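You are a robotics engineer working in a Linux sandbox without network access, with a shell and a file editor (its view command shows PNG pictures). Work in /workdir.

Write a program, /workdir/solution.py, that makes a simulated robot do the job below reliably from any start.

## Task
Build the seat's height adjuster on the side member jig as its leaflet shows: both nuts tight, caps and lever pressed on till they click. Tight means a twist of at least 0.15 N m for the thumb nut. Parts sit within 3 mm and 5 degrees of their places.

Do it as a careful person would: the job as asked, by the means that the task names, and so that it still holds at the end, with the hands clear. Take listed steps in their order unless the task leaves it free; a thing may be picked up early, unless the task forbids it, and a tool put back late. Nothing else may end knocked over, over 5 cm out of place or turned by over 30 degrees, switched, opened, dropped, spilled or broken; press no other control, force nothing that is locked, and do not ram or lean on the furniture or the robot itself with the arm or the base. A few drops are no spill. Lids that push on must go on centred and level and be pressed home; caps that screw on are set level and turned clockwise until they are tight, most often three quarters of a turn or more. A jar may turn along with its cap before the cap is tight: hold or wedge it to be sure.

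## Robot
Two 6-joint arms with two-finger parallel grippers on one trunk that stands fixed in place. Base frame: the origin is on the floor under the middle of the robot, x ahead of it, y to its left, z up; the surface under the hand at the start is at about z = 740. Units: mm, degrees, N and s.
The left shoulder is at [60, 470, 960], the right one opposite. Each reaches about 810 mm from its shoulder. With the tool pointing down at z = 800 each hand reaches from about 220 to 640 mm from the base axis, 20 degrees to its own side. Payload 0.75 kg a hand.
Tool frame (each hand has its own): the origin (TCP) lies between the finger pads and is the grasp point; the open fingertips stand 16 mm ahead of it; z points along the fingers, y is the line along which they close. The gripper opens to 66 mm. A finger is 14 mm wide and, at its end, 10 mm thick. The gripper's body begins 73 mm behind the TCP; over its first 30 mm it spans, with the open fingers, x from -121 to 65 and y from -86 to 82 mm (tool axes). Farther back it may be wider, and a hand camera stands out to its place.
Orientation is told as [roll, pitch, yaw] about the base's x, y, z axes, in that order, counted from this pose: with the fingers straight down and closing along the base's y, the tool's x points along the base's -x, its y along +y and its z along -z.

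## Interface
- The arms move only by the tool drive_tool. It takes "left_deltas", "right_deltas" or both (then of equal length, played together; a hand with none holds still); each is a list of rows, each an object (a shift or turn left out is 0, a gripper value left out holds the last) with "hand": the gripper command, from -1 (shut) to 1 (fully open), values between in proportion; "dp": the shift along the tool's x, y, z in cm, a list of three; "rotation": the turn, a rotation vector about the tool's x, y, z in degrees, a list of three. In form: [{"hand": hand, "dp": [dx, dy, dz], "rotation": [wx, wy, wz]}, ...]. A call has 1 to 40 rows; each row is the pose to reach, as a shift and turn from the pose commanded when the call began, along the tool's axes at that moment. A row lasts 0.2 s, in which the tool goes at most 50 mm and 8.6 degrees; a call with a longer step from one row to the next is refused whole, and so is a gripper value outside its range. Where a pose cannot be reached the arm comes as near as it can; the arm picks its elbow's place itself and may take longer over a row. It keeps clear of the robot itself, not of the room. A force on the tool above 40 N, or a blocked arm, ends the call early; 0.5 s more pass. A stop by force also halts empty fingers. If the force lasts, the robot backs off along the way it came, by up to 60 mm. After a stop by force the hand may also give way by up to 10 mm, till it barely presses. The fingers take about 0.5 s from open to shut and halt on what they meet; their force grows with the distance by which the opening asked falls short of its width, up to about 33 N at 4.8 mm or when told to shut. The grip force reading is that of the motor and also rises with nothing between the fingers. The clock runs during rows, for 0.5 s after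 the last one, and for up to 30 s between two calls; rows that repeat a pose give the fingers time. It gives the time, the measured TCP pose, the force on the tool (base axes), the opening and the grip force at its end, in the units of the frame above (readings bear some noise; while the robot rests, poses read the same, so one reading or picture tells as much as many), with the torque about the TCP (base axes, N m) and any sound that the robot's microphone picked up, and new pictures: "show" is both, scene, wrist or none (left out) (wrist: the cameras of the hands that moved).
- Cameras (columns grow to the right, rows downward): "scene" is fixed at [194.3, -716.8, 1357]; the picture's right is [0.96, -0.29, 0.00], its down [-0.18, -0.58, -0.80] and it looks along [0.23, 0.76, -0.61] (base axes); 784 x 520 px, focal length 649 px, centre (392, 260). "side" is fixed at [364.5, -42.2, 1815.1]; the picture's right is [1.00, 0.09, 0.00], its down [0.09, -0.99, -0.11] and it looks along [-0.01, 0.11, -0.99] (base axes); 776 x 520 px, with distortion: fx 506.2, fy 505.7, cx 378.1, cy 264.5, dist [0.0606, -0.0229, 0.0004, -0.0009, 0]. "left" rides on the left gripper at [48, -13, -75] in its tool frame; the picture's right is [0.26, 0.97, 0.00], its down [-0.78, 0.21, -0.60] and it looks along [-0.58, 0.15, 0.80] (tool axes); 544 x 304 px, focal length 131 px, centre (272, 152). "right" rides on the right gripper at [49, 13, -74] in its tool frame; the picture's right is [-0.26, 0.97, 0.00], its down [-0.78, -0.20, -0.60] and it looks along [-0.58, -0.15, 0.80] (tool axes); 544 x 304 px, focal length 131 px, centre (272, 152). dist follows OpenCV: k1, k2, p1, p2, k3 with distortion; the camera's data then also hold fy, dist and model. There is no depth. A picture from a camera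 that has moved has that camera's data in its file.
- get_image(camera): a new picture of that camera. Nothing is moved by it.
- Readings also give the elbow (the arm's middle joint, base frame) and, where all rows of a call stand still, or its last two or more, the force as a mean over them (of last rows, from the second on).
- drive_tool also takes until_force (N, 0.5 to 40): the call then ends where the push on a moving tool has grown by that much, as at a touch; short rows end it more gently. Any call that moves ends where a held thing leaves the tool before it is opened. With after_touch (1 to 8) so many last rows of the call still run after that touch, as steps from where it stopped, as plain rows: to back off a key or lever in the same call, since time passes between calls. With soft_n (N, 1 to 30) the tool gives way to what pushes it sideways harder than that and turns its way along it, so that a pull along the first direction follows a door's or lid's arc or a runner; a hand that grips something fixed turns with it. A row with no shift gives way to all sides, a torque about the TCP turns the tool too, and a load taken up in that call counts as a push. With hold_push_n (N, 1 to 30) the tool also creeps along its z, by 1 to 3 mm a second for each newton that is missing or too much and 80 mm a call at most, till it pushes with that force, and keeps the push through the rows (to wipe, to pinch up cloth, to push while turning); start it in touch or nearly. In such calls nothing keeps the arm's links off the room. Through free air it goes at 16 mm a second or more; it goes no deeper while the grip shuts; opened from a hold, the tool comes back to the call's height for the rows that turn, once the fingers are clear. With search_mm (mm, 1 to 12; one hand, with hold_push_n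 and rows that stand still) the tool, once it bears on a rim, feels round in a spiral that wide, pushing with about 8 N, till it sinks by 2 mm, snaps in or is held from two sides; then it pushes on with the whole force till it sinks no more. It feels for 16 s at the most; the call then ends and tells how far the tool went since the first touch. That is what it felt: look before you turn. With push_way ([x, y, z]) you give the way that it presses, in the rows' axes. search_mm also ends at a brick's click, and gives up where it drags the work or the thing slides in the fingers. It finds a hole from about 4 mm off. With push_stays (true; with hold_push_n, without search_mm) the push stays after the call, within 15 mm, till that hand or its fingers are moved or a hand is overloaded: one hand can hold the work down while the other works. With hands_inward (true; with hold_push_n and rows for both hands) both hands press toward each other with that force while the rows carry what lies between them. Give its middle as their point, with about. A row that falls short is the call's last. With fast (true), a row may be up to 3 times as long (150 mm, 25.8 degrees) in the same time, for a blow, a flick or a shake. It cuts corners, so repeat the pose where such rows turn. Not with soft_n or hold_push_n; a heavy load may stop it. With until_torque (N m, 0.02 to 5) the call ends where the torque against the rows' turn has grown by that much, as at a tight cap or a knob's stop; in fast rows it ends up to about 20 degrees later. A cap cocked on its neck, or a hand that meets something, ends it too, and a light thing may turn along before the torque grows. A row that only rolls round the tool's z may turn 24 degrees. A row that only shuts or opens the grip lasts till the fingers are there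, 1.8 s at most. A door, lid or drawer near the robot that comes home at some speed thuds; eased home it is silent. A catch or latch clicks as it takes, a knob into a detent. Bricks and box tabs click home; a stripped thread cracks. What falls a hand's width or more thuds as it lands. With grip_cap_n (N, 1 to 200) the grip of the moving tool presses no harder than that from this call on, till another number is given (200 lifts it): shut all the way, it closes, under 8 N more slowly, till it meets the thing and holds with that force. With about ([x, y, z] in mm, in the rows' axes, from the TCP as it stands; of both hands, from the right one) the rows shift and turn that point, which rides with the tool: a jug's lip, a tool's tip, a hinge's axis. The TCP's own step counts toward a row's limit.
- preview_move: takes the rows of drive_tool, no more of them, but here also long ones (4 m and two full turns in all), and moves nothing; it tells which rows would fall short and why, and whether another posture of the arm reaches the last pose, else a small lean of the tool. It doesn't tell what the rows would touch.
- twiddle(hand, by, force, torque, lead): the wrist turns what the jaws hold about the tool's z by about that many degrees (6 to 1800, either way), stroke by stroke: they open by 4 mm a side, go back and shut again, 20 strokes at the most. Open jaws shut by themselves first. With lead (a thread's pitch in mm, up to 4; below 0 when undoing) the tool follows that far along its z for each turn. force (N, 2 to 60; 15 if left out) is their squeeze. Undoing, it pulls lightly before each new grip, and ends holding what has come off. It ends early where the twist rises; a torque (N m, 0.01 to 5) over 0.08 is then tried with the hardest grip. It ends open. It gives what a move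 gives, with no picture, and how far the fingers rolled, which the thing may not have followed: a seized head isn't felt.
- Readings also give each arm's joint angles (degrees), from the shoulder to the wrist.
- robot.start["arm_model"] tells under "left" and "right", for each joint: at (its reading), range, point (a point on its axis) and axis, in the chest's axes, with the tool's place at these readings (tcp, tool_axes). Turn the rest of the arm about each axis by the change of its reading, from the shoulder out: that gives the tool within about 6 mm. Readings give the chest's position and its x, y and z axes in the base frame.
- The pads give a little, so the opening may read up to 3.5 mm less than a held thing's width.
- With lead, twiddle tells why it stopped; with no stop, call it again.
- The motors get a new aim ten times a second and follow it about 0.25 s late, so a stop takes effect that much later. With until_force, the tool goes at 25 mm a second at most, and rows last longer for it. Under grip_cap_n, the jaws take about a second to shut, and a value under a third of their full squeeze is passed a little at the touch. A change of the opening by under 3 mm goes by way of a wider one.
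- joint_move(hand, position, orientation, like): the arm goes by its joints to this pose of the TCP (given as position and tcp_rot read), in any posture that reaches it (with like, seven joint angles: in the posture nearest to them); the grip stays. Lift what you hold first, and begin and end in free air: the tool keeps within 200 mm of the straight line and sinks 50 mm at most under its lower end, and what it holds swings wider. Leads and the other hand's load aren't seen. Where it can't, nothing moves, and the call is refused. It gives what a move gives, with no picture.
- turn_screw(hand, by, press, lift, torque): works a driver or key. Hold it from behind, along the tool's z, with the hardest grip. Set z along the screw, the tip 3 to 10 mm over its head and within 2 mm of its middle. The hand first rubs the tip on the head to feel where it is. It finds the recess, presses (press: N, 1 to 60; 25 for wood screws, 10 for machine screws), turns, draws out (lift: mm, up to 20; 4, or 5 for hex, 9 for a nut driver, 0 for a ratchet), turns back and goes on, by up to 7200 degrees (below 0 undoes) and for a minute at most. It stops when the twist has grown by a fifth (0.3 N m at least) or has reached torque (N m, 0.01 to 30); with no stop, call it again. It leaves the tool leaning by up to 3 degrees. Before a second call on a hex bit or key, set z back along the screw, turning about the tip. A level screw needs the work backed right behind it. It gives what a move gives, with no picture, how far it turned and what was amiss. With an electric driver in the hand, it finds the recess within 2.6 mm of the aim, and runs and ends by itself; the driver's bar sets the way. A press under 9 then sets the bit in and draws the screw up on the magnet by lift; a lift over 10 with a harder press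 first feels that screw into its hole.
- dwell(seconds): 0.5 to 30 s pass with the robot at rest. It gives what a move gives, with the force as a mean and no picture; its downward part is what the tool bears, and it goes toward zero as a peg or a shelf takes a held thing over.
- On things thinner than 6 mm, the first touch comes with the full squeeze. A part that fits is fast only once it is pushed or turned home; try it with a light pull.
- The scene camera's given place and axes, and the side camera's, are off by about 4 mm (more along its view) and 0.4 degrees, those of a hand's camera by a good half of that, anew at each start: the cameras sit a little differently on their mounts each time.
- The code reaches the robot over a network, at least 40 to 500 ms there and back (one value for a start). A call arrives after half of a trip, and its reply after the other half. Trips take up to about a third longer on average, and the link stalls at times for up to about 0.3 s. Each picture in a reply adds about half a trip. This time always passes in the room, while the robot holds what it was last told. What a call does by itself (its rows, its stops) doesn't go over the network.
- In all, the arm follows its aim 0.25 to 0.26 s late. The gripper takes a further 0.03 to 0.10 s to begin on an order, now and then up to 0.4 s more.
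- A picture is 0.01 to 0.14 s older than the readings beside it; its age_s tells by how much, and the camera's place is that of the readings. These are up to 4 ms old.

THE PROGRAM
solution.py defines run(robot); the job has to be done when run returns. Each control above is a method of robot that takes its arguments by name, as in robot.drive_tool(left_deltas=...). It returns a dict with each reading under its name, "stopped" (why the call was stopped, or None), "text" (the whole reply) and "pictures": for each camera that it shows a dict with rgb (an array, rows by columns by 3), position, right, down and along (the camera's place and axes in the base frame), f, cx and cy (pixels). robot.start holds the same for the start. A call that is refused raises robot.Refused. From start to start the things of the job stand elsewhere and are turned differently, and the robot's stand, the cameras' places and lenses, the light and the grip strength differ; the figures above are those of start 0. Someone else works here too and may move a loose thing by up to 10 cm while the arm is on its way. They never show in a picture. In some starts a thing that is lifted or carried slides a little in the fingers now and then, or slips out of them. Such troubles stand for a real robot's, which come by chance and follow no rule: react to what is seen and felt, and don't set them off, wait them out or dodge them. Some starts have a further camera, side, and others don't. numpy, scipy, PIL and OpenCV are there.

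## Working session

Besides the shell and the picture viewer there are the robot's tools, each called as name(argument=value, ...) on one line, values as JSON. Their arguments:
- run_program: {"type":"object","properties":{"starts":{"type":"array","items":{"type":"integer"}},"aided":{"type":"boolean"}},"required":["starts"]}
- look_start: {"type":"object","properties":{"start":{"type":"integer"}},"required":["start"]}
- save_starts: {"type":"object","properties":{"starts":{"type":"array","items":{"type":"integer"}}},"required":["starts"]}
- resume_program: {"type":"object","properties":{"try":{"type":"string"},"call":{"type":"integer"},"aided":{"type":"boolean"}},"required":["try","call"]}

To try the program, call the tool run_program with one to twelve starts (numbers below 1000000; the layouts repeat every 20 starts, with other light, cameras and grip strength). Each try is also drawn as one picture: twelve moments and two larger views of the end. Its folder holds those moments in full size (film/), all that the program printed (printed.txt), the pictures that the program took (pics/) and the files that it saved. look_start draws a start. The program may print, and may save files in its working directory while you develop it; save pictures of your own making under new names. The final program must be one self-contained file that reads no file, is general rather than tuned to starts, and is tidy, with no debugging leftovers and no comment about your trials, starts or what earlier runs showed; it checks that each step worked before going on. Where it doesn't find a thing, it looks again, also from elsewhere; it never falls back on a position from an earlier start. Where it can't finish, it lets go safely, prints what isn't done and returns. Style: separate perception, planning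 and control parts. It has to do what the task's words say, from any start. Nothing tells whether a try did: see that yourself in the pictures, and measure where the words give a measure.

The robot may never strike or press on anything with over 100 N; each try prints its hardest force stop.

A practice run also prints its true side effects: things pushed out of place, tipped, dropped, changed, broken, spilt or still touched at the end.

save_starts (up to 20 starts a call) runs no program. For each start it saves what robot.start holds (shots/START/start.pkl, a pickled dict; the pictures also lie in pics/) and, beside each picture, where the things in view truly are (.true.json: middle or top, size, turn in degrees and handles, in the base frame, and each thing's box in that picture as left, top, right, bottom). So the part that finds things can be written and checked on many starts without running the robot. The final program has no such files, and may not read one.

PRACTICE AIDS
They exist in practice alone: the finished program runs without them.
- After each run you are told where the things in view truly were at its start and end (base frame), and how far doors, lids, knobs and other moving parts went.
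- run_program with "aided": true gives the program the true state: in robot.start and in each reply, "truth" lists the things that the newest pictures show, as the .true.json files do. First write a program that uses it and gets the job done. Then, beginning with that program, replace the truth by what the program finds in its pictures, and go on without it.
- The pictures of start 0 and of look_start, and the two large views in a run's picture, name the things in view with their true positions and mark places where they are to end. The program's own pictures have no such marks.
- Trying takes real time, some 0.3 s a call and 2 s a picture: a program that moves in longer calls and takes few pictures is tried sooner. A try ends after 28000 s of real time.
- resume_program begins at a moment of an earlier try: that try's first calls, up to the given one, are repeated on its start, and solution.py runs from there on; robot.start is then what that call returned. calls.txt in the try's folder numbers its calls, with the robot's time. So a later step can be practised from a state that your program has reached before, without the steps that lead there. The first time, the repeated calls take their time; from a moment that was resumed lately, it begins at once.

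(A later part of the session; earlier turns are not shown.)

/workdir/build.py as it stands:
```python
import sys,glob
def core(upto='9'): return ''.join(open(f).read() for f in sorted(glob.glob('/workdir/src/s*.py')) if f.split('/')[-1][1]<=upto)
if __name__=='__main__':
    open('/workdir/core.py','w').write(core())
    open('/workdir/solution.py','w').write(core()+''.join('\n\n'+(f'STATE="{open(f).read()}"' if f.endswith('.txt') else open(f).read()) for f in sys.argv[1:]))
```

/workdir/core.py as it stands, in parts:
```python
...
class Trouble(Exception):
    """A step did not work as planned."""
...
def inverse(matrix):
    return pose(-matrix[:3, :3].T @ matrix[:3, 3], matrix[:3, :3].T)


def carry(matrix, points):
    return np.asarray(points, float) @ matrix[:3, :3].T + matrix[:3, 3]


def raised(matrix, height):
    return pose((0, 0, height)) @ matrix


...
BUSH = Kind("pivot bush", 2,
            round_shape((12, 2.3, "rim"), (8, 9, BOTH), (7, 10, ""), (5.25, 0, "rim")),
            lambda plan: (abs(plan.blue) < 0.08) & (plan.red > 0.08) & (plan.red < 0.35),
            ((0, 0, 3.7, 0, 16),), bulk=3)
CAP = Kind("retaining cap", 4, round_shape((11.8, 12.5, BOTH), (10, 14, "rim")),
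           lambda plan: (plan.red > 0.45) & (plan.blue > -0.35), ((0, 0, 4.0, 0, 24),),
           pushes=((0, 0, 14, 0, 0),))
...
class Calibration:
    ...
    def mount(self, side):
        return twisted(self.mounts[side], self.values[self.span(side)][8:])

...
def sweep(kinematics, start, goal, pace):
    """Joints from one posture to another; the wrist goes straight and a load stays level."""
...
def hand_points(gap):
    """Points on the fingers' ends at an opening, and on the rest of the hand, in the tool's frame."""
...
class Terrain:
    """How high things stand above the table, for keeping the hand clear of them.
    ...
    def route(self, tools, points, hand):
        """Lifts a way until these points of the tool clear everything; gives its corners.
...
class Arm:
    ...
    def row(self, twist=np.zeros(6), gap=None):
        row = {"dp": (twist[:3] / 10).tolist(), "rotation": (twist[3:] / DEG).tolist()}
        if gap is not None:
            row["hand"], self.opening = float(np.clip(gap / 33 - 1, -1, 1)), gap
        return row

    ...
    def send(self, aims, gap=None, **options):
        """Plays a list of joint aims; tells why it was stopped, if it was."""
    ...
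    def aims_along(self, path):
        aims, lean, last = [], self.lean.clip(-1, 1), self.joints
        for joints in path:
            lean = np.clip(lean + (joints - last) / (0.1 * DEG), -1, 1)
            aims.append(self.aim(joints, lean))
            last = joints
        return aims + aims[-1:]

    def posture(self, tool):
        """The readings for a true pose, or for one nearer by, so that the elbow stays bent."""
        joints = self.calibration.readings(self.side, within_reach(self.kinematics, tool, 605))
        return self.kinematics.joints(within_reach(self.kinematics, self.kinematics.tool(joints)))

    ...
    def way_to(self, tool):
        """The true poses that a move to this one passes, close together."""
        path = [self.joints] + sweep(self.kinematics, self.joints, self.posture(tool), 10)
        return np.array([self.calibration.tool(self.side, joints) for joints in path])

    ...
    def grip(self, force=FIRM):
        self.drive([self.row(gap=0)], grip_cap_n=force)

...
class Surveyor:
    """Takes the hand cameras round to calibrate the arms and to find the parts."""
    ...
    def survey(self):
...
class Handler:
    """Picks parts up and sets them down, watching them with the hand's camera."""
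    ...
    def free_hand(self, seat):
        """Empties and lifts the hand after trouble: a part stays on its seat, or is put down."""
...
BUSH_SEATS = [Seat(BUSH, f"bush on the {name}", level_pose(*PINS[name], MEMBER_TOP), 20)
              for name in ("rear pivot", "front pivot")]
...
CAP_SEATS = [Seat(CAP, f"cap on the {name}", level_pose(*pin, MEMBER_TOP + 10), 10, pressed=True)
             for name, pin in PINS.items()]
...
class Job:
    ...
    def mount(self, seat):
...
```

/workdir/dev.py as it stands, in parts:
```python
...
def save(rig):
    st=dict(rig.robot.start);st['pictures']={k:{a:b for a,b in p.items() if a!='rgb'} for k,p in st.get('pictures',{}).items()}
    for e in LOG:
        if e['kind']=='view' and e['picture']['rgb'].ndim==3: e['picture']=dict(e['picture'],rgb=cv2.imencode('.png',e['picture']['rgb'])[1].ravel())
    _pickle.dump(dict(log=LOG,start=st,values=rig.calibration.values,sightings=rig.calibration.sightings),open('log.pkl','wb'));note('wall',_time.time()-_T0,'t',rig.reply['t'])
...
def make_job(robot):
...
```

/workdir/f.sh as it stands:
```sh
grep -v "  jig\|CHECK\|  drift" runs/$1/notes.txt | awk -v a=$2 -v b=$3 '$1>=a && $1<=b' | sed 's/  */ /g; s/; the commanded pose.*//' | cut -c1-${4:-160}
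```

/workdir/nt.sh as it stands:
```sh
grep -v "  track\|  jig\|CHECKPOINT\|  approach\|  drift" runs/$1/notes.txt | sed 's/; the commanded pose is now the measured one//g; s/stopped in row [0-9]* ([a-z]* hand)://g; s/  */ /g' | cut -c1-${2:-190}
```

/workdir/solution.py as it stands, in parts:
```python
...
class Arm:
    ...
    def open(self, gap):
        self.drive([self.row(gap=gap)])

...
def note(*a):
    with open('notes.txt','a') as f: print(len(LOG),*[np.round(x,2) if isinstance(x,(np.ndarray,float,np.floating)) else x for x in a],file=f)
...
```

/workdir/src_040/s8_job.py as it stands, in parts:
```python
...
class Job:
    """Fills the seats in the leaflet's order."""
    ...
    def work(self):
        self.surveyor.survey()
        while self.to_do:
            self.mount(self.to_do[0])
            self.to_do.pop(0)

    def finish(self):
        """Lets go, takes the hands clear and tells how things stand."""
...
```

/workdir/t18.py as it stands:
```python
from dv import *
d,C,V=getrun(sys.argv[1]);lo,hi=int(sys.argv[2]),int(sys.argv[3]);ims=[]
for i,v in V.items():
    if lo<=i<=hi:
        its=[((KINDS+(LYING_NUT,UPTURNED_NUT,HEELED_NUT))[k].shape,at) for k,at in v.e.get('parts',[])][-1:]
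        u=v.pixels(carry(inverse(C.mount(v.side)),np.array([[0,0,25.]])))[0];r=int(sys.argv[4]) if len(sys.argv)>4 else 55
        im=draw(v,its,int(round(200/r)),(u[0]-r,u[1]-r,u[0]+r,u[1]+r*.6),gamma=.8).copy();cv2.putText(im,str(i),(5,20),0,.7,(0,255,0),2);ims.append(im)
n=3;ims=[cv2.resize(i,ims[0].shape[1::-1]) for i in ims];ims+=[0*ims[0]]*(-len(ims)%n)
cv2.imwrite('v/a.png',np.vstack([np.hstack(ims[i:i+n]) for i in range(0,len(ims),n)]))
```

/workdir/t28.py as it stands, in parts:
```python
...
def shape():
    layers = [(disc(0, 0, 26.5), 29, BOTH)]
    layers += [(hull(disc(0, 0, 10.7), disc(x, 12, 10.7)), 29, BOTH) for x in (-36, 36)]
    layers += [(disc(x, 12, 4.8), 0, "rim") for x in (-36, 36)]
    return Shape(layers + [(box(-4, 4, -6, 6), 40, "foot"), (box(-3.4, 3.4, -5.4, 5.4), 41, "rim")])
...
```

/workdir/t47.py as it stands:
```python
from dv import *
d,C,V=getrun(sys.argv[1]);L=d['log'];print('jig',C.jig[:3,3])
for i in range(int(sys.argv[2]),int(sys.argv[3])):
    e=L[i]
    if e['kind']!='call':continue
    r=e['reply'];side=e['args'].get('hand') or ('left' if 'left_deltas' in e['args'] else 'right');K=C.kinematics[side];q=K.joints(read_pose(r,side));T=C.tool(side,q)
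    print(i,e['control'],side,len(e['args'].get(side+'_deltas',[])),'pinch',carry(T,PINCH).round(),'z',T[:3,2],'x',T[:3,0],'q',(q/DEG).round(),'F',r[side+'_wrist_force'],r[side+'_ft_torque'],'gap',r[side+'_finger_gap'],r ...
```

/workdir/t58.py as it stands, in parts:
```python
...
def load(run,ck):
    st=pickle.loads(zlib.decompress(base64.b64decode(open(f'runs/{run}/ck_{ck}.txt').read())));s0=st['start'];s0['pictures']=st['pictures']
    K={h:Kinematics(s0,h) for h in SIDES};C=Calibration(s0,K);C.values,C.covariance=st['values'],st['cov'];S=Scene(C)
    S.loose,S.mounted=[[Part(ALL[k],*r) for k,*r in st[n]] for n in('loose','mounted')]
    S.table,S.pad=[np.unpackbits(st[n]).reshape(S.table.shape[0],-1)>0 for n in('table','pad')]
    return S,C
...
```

View /workdir/v/a.png

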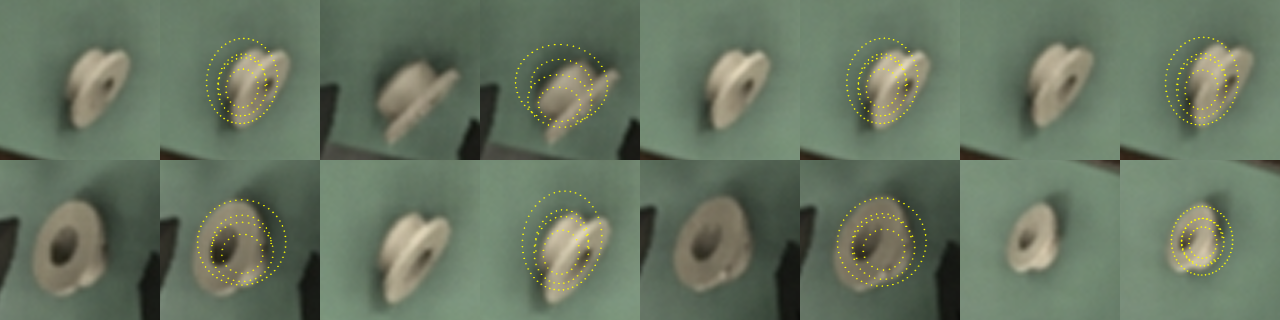

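```bash
cd /workdir; sh f.sh 037_start423 80 106 150; python3 t47.py 037_start423 88 100 | cut -c1-250; python3 t18.py 037_start423 86 104 60; cat x17.py
```

```text
80 track 79 pivot bush True 0.66 0.41 [0.06 0.03 0.05] [-0.23 -0.12 0. ] z 52.75 gap 15.0
80 miss [ 0.39 -0.91 26.97 -0.51 -0.08 -0. ] held [ 1.07 0.17 19.99]
82 approach 0 [0.3 0.5 0.13] 0.58
82 entry [-0.3 -0.5 22.37]
83 in [-0.63 -0.58 13.79] [1.7 1.9 2.4]
84 down [-0.5 -0.12 0.33] [ 0.3 0. 10.1] False
87 SEATED bush on the rear pivot False 0.88 [-0.52 -0.95 0.71] 0.64 190.2
87 bush on the front pivot left cost 1.03 tilt 6.0 False [535.29 306.69 740.07] w 16.0 False 
90 track 89 pivot bush True 0.78 0.91 [-0.35 0.58 -0.05] [-0.01 0. -0. ] z 0.01 gap 66.1
92 track 91 pivot bush True 0.89 0.9 [ 0.19 -0.31 -0.81] [ 0.02 0.01 -0. ] z -0.8 gap 39.1
94 approach 0 [-0.67 1.21 -0.5 ] 1.39
96 flange [-0.44 -0.08 -3.15] 22.2 [-6.5 2.8 5.1]
98 TROUBLE the fingers missed the pivot bush 215.6
100 bush on the front pivot left cost 1.03 tilt 6.0 False [535.13 306.96 739.2 ] w 16.0 False 
103 review pivot bush 0.3 0.45
103 TROUBLE the pivot bush is not where it was 223.5
jig [417.31 -39.25 740.  ]
88 drive_tool left 26 pinch [536. 338. 833.] z [ 0.    0.1  -0.99] x [-0.01 -0.99 -0.1 ] q [ -19.   47.   67.    7.   66. -113.] F [-10.2, 5.1, 0.1] [-0.08, -0.24, -0.07] gap 66.1 None None
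90 drive_tool left 7 pinch [534. 308. 758.] z [-0.    0.1  -0.99] x [-0.   -0.99 -0.1 ] q [ -22.   56.   66.    7.   58. -118.] F [0.1, 0.7, 2.7] [0.04, 0.07, -0.01] gap 39.1 None None
92 joint_move left 0 pinch [535. 307. 752.] z [-0.    0.1  -0.99] x [ 0.   -0.99 -0.1 ] q [ -22.   57.   66.    8.   58. -118.] F [-8.8, 3.8, 3.6] [0.04, 0.17, 0.04] gap 31.0 None None
93 joint_move left 0 pinch [536. 306. 746.] z [ 0.01  0.1  -1.  ] x [ 0.  -1.  -0.1] q [ -22.   57.   66.    8.   56. -118.] F [2.3, -0.4, 3.6] [0.03, 0.23, 0.04] gap 31.0 None None
94 drive_tool left 1 pinch [534. 308. 742.] z [-0.    0.1  -0.99] x [ 0.   -0.99 -0.1 ] q [ -22.   58.   66.    8.   56. -118.] F [-1.0, 1.5, 2.7] [0.08, 0.15, 0.03] gap 25.4 None None
95 joint_move left 0 pinch [535. 307. 742.] z [ 0.    0.1  -0.99] x [ 0.   -0.99 -0.1 ] q [ -22.   58.   66.    8.   56. -118.] F [-6.5, 2.8, 5.1] [0.05, 0.14, 0.02] gap 22.2 None None
96 drive_tool left 1 pinch [536. 307. 742.] z [ 0.    0.1  -0.99] x [ 0.   -0.99 -0.1 ] q [ -22.   58.   66.    8.   56. -118.] F [-4.8, 2.4, 5.4] [-0.04, -0.02, 0.02] gap 19.9 None None
97 drive_tool left 1 pinch [536. 306. 742.] z [ 0.    0.1  -0.99] x [ 0.   -0.99 -0.1 ] q [ -22.   58.   66.    8.   56. -118.] F [-7.2, 2.7, 4.7] [-0.09, -0.22, -0.01] gap 19.3 None None
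98 drive_tool left 1 pinch [536. 306. 741.] z [ 0.    0.1  -0.99] x [ 0.   -0.99 -0.1 ] q [ -22.   58.   66.    8.   56. -118.] F [-5.3, 3.5, 2.4] [-0.08, -0.05, -0.03] gap 28.1 None None
99 drive_tool left 10 pinch [535. 306. 834.] z [ 0.    0.1  -0.99] x [ 0.   -0.99 -0.1 ] q [ -22.   49.   63.    7.   68. -117.] F [0.8, -0.1, -5.5] [-0.03, -0.26, -0.04] gap 28.1 None None
_carry=Handler.carry_over;DROPPED={};_rng=[None]
def _dropping(self,load,hover):
    k=load.part.kind
    if k.large and DROPPED.get(k.name,0)<1:
        DROPPED[k.name]=DROPPED.get(k.name,0)+1;arm=load.arm
        underside=carry(load.held,k.shape.points*(1,1,0)-(0,0,k.sag));points=np.vstack([underside,*hand_points(arm.gap)])
        corners=Terrain(self.scene).route(arm.way_to(raised(hover,8)),points,arm.kinematics.hand)
        path=[arm.joints]
        for t in (corners[0],*corners,hover): path+=sweep(arm.kinematics,path[-1],arm.posture(t),26)
        n=int(len(path)*_rng[0].uniform(.25,.95));arm.check(arm.send(arm.aims_along(path[1:n+1])[:-1]))
        note('DROP',k.name,n,len(path),(inverse(self.rig.calibration.jig)@load.pose)[:3,3])
        arm.open(min(66,arm.gap+5));arm.grip();raise Trouble('dropped on purpose')
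    return _carry(self,load,hover)
Handler.carry_over=_dropping
def run(robot):
    job=make_job(robot);_rng[0]=np.random.default_rng(int(abs(robot.start['left_position'][0]*1000+robot.start['right_wrist_force'][0]*77)))
    job.to_do=[*BUSH_SEATS,*LINK_SEATS,RATCHET_SEAT,LEVER_SEAT]
    try:
        if 'STATE' not in globals(): job.surveyor.survey()
        del job.to_do[:len(job.scene.mounted)]
        while job.to_do:
            checkpoint(job,len(job.scene.mounted))
            try: job.mount(job.to_do[0])
            except Trouble as t:
                note('GAVE UP',t);print('GAVE UP',t)
                with suppress(Trouble): job.handler.free_hand(job.to_do[0])
                if job.to_do[0] is RATCHET_SEAT: break
            job.to_do.pop(0)
    finally:
        save(job.rig)
    job.finish()
```

View /workdir/v/a.png

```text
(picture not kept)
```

```bash
cd /workdir; diff -r src_040 src
```

```text
diff -r src_040/s1_shapes.py src/s1_shapes.py
263a264
> FAINT = (BUSH, CAP, HUB_CAP)    # their rims may blur into one
diff -r src_040/s3_find.py src/s3_find.py
219c219,220
<         if part.agreement > 0.45 and in_sight > 0.12:
---
>         faint = part.kind in FAINT and part.agreement > 0.3 and part.coloured(view) > 0.85
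>         if (faint or part.agreement > 0.45) and in_sight > 0.12:
diff -r src_040/s4_plan.py src/s4_plan.py
250a251,255
>     def ledge_prices(self, rests):
>         """A small part that comes off the jig's top gets into its gaps, a bush even out of sight."""
>         kind = self.part.kind
>         return (rests[:, 2, 3] > TABLE_Z) * (0 if kind.large else 8 if kind is BUSH else 1.5)
> 
289a295
>                  + self.ledge_prices(rests)[:, None]
340c346
<         detours = self.REGRASP + np.where(moves > 8, moves / 400, np.inf)
---
>         detours = self.REGRASP + np.where(moves > 8, moves / 400, np.inf) + self.ledge_prices(rests)
diff -r src_040/s7_hand.py src/s7_hand.py
275,276c275,278
<             arm.hold(raised(tool, max(2 + (25 if half > 35 * DEG else 19) * slant, 4,
<                                       4 + self.LEAD * self.turn_left / (2 * np.pi))))
---
>             dip = slant * (20 if half > 35 * DEG else 14)   # of the lower finger as it goes round
>             rise = self.LEAD * max(0, self.turn_left) / (2 * np.pi)
>             stance = raised(tool, max(2 + dip + 5 * slant, 4 + rise + 6 * slant))
>             arm.hold(stance)
277a280,283
>             if (arm.tool - tool)[2, 3] < dip + 1.5:
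>                 note('  low', (arm.tool - tool)[2, 3], dip)
>                 arm.lower((arm.tool - stance)[2, 3])
>                 arm.hold(stance)
359c365
<         if trusted and not self.seat.kind.stored:
---
>         if trusted and (self.fast or self.seat.pressed) and not self.seat.kind.stored:
```

```bash
cd /workdir; sed -n 150,230p src/s2_vision.py; grep -h "half shut\|flange\|bush at" runs/039*/notes.txt runs/041*/notes.txt | grep flange | awk '{gsub(/[\[\]]/," ");print $5,$6}' | sort -n | awk '{printf "%s/%s ", $1,$2}'; grep -h "TROUBLE" runs/039*/notes.txt runs/041*/notes.txt | cut -d' ' -f3- | sed 's/ [0-9.]*$//; s/stopped in row [0-9]*//' | sort | uniq -c | sort -rn | cut -c1-150
```

```text
        first = 14 * SIDES.index(side)
        return slice(first, first + 14)

    @property
    def jig(self):
        return level_pose(*self.values[-4:])

    def mount(self, side):
        return twisted(self.mounts[side], self.values[self.span(side)][8:])

    def true_joints(self, side, joints):
        values = self.values[self.span(side)]
        true = joints + values[:6]
        true[..., 1:3] += values[6:8] * self.kinematics[side].leverage(joints)
        return true

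    def tool(self, side, joints):
        """Where the tool truly is at these readings."""
        return self.kinematics[side].tool(self.true_joints(side, joints))

    def place_camera(self, view):
        """Gives a view its camera's pose, as far as it is known now."""
        view.camera = self.tool(view.side, view.joints) @ self.mount(view.side)
        return view.camera

    def readings(self, side, tool):
        """The joint readings at which the tool truly has this pose."""
        wanted = joints = self.kinematics[side].joints(tool)
        for _ in range(2):
            joints = joints + wanted - self.true_joints(side, joints)
        return joints

    def predict(self, side, joints=None):
        """The jig's pose in the camera (without joints: the tool's), and its slopes."""
        mount, slopes = self.mount(side), np.zeros((6, len(self.values)))
        arm, at = slopes[:, self.span(side)], inverse(mount)
        if joints is not None:
            kinematics, jig = self.kinematics[side], self.jig
            tool, twists = kinematics.frames(self.true_joints(side, joints))
            at = inverse(tool @ mount) @ jig
            arm[:, :6] = -adjoint(inverse(jig)) @ twists
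            arm[:, 6:8] = arm[:, 1:3] * kinematics.leverage(joints)
            slopes[:3, -4:-1], slopes[5, -1] = jig[:3, :3].T, 1
        arm[:, 8:] = -adjoint(inverse(at))
        return at, slopes

    def wobble(self, side, at):
        """What the model misses in one view, as a covariance of the twist of a thing seen."""
        into = adjoint(inverse(self.mount(side) @ at))
        return into @ self.UNMODELLED @ into.T

    def expect(self, side, joints=None):
        at, slopes = self.predict(side, joints)
        return at, slopes @ self.covariance @ slopes.T + self.wobble(side, at)

    def add(self, side, joints, fit):
        blur = np.eye(6) + fit.information @ self.wobble(side, fit.pose)
        self.sightings.append((side, joints, fit.pose, np.linalg.solve(blur, fit.information),
                               np.linalg.solve(blur, fit.pull)))
        self.solve()

    def forget(self, side):
        self.sightings = [sighting for sighting in self.sightings if sighting[0] != side]
        self.solve()

    def solve(self):
        for _ in range(3 if len(self.sightings) < 16 else 1):
            information, pull = self.prior.copy(), self.prior @ (self.usual - self.values)
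            for side, joints, seen, weight, own_pull in self.sightings:
                at, slopes = self.predict(side, joints)
                miss = twist_between(at, seen)
                trust = 1 / (1 + miss @ weight @ miss / 40) if len(self.sightings) > 16 else 1
                information += trust * slopes.T @ weight @ slopes
                pull += trust * slopes.T @ (weight @ miss + own_pull)
            self.covariance = np.linalg.inv(information)
            self.values = self.values + self.covariance @ pull
-2.2/21.2 -1.92/20.9 -1.66/21.0 -1.5/21.0 -1.48/20.9 -1.44/20.8 -1.42/22.1 -1.4/21.5 -1.36/20.9 -1.35/21.2 -1.32/20.6 -1.31/20.9 -1.19/21.1 -1.15/20.9 -1.14/20.4 -1.13/21.5 -1.02/20.8 -1.01/20.9 -1./21.0 -0.96/20.9 -0.95/21.1 -0.92/21.0 -0.92/22.1 -0.83/20.9 -0.82/21.0 -0.76/20.9 -0.75/21.0 -0.73/21.1 -0.7/21.1 -0.69/20.4 -0.6/20.8 -0.58/21.0 -0.57/21.2 -0.54/20.6 -0.48/21.0 -0.43/20.7 -0.38/20.7 -0.36/21.2 -0.32/20.9 -0.31/21.1 -0.3/21.0 -0.29/21.1 -0.21/21.1 -0.13/21.2 -0.02/21.2 -0./20.9 0.11/21.3 0.41/21.0 0.56/21.1 1.79/20.8 3.88/21.3 4.54/20.4      10 the pivot bush is not where it was
      4 the retaining cap is not where it was
      4 the left arm was stopped:  (left hand): the held thing left the tool; the commanded pose is now the measured one
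      4 the left arm was stopped:  (left hand): the force on the tool passed its limit at 40 N (the readings are from after the stop); the commanded p
      2 the hub cap is not where it was
      1 the toothed link is not where it was
      1 the thumb nut is not where it was
      1 the right arm was stopped:  (right hand): the held thing left the tool; the commanded pose is now the measured one
      1 the right arm was stopped:  (right hand): the force on the tool passed its limit at 40 N (the readings are from after the stop); the commanded
      1 the ratchet unit is not where it was
      1 the left arm was stopped: stopped (left hand): the held thing left the tool; the commanded pose is now the measured one
      1 the left arm was stopped:  (left hand): the force on the tool passed its limit at 64 N (the readings are from after the stop); the commanded p
      1 the height lever is not where it was
      1 something has come in the way of the pivot bush
      1 something has come in the way of the hub cap
```

```bash
cd /workdir; for r in runs/039* runs/041*; do grep -B2 -A5 " flange " $r/notes.txt | awk -v r=$r '{gsub(/[\[\]]/," ")} $2=="flange" && $5>1.5 {print r,$0}'; done; sh f.sh 039_start501 44 66 150; sh f.sh 039_start504 155 168 150
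```

```text
runs/039_start504 152 flange  0.34 0.14 4.54  20.4  -9.2  9.1 14.7 
runs/041_start524 50 flange  1.15 2.77 1.79  20.8  -1.1 -1.7  3.8 
runs/041_start527 59 flange  1.95 1.31 3.88  21.3  -2.5  3.9 13.6 
48 review hub cap 0.45 0.98
48 bush on the rear pivot left cost 1.23 tilt 12.0 False [478.28 389.12 739.98] w 16.0 False 
51 track 50 pivot bush True 0.84 0.9 [0.66 0.69 0.09] [0. 0.01 0. ] z 0.08 gap 66.2
54 track 53 pivot bush True 0.95 0.84 [0.25 0.24 0.55] [-0.01 -0.01 -0. ] z 0.62 gap 31.0
56 approach 0 [ 1.27 -0.39 1.29] 1.33
58 approach 1 [0.28 0.27 0.14] 0.39
58 bush at [-0.28 -0.27 4.36]
59 half shut [ 1.29 -0.62 4.38] 20.7
60 flange [ 0.68 -0.61 -0.43] 20.7 [-5.9 0.9 3.5]
62 track 61 pivot bush True 0.86 0.42 [0.42 0.14 0.27] [ 0.11 -0.14 0. ] z 0.89 gap 14.7
62 route [481. 388. 28.] [472. 277. 43.] [469. 244. 63.] [467. 209. 63.] [464. 174. 45.] [460. 121. 83.] [458. 94. 82.] [454. 45. 64.] [452. 28. 67.]
63 TROUBLE the left arm was stopped: stopped in row 29 (left hand): the held thing left the tool
159 track 158 pivot bush True 0.6 0.62 [-1.06 0.37 -0.01] [-0.59 -0.7 -0. ] z 1.02 gap 17.4
159 route [353. 137. 39.] [396. -31. 51.] [427. -65. 71.] [452. -77. 75.]
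162 track 161 pivot bush True 0.46 0.54 [-0.21 0.68 0.06] [-1.15 -0.94 -0. ] z 50.81 gap 13.3
162 miss [-2.56 0.6 24.81 -1.04 -0.51 -0. ] held [ 8.56 -0.05 27.06]
164 approach 0 [ 0.38 -0.54 0.89] 0.66
166 TROUBLE the left arm was stopped: stopped (left hand): the held thing left the tool
```

```bash
cd /workdir; cat >> src/s8_job.py <<'E'


def run(robot):
    job = Job(robot)
    try:
        job.work()
    except (Trouble, ArithmeticError, LookupError, ValueError) as trouble:
        print("The work was broken off:", trouble)
    job.finish()
E
cat > final.py <<'E'
import build,re,ast,sys,collections
text=''.join(l for l in build.core().splitlines(True) if not re.match(r'\s*note\(',l))
tree=ast.parse(text);assert 'note(' not in text
open(sys.argv[1] if sys.argv[1:] else '/workdir/solution.py','w').write(text)
for i,l in enumerate(text.split('\n')):
    if len(l)>100: print('LONG',i+1,len(l),l.strip()[:70])
used=collections.Counter(re.findall(r'\w+',text))
for n in ast.walk(tree):
    if isinstance(n,(ast.FunctionDef,ast.ClassDef)) and used[n.name]<2 and not n.name.startswith('__'): print('UNUSED',n.name)
    if isinstance(n,ast.Name) and isinstance(n.ctx,ast.Store) and used[n.id]<2: print('UNUSED',n.id)
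    if isinstance(n,ast.alias) and used[(n.asname or n.name)]<2: print('UNUSED',n.name)
    if isinstance(n,ast.FunctionDef):
        st={x.id for x in ast.walk(n) if isinstance(x,ast.Name) and isinstance(x.ctx,ast.Store)}|{a.arg for a in n.args.args};ld={x.id for x in ast.walk(n) if isinstance(x,ast.Name) and isinstance(x.ctx,ast.Load)}
        if st-ld-{'_','self'}: print('UNREAD',n.name,st-ld-{'_','self'})
print(len(text.split('\n')),'lines')
E
python3 final.py /tmp/final_try.py
```

```text
LONG 332 101 return tuple((x, 0, height, yaw, 22) for x in places for height in (-1
LONG 505 103 return cv2.remap(self.colours, *np.moveaxis(pixels.astype(np.float32),
LONG 775 101 """The level pose at which a part's rim best follows the edges in a vi
LONG 788 105 stamp[cells.imag.astype(int), cells.real.astype(int)] = (normals[on_ri
LONG 833 101 fit = (view.brass if self.kind is LYING_NUT else view).fit(shape, at, 
LONG 885 102 (part.kind.shape, part.pose) for part in self.loose + self.mounted if 
LONG 952 102 """The part that fits a view best about a pose. A nut may have toppled
LONG 966 102 """Takes a loose part's pose afresh from a view; gives the part, or No
LONG 974 103 if best.agreement > 0.48 and (best.kind is not part.kind or best.kind.
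LONG 991 104 """Doubts a part whose edges a near view does not show; forgets it if 
LONG 1090 104 spin = rough + wrapped(np.arctan2(change[1, 0] - change[0, 1], change[
LONG 1118 102 """Points on the fingers' ends at an opening, and on the rest of the h
LONG 1163 103 return grid[cells[..., 1].clip(0, grid.shape[0] - 1), cells[..., 0].cl
LONG 1261 101 self.hands = np.array([self.hand(*grasp) for grasp in zip(x, y, height
LONG 1314 101 """A small part that comes off the jig's top gets into its gaps, a bus
LONG 1400 103 places.append(self.costs(side, goal, self.spins, rise, self.PLACE_PLAY
LONG 1406 104 roundabout = (holds + (holds + onward[:, None]).min(0, initial=np.inf)
LONG 1480 103 self.lens = carry(inverse(read_pose(rig.reply, side)), rig.reply["pict
LONG 1637 102 """Comes down to a pose, again if need be, until these points of the t
LONG 1719 103 """Adds what a view shows of the jig to the calibration; it may be sou
LONG 1750 105 arm.move(hand_pose(jig_x + x, jig_y + y * arm.sign, z, yaw * DEG * arm
LONG 1955 103 part = Part(kind, level_pose(*place[:2, 3], leg.rest[2, 3], yaw_of(pla
LONG 1966 102 """Sets the load on its resting place, or lets it go just above if the
LONG 2012 102 """Brings the load's holes just over their pins, or a little aside; gi
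LONG 2235 103 NUT_SEATS = [Seat(NUT, f"nut on the {name} stud", level_pose(*stud, ME
LONG 2237 101 LEVER_SEAT = Seat(LEVER, "lever", level_pose(*SHAFT, MEMBER_TOP + 30, 
UNUSED run
2343 lines
```

```bash
cd /workdir; cat > x19.py <<'E'
_carry=Handler.carry_over;DROP=[False];_rng=[None]
def _dropping(self,load,hover):
    k=load.part.kind
    if DROP[0]:
        DROP[0]=False;arm=load.arm
        underside=carry(load.held,k.shape.points*(1,1,0)-(0,0,k.sag));points=np.vstack([underside,*hand_points(arm.gap)])
        corners=Terrain(self.scene).route(arm.way_to(raised(hover,8)),points,arm.kinematics.hand)
        path=[arm.joints]
        for t in (corners[0],*corners,hover): path+=sweep(arm.kinematics,path[-1],arm.posture(t),26)
        n=int(len(path)*_rng[0].uniform(.15,.9));count=[0];row=arm.row;gap=arm.gap+5
        def _row(twist=np.zeros(6),g=None):
            count[0]+=1;return row(twist,gap if count[0]>=n else None)
        arm.row=_row;arm.send(arm.aims_along(path[1:n+4])[:-1]);del arm.row
        note('DROP',k.name,n,len(path),(inverse(self.rig.calibration.jig)@load.pose)[:3,3])
        arm.grip();raise Trouble('dropped on purpose')
    return _carry(self,load,hover)
Handler.carry_over=_dropping
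def run(robot):
    job=make_job(robot);_rng[0]=np.random.default_rng(int(abs(robot.start['left_position'][0]*1000+robot.start['right_wrist_force'][0]*77)))
    job.to_do=[*BUSH_SEATS,*CAP_SEATS];Job.TRIES=8
    _search=Surveyor.scan
    try:
        job.surveyor.survey()
        while job.to_do:
            DROP[0]=True
            try: job.mount(job.to_do[0])
            except Trouble as t:
                note('GAVE UP',t);print('GAVE UP',t)
                with suppress(Trouble): job.handler.free_hand(job.to_do[0])
                if job.to_do[0].kind is CAP: break
                if job.to_do[1].kind is BUSH: job.to_do.pop(0)
            job.to_do.pop(0)
    finally:
        save(job.rig)
    job.to_do=[];job.finish()
E
python3 build.py dev.py x19.py
```

```text
(no output)
```

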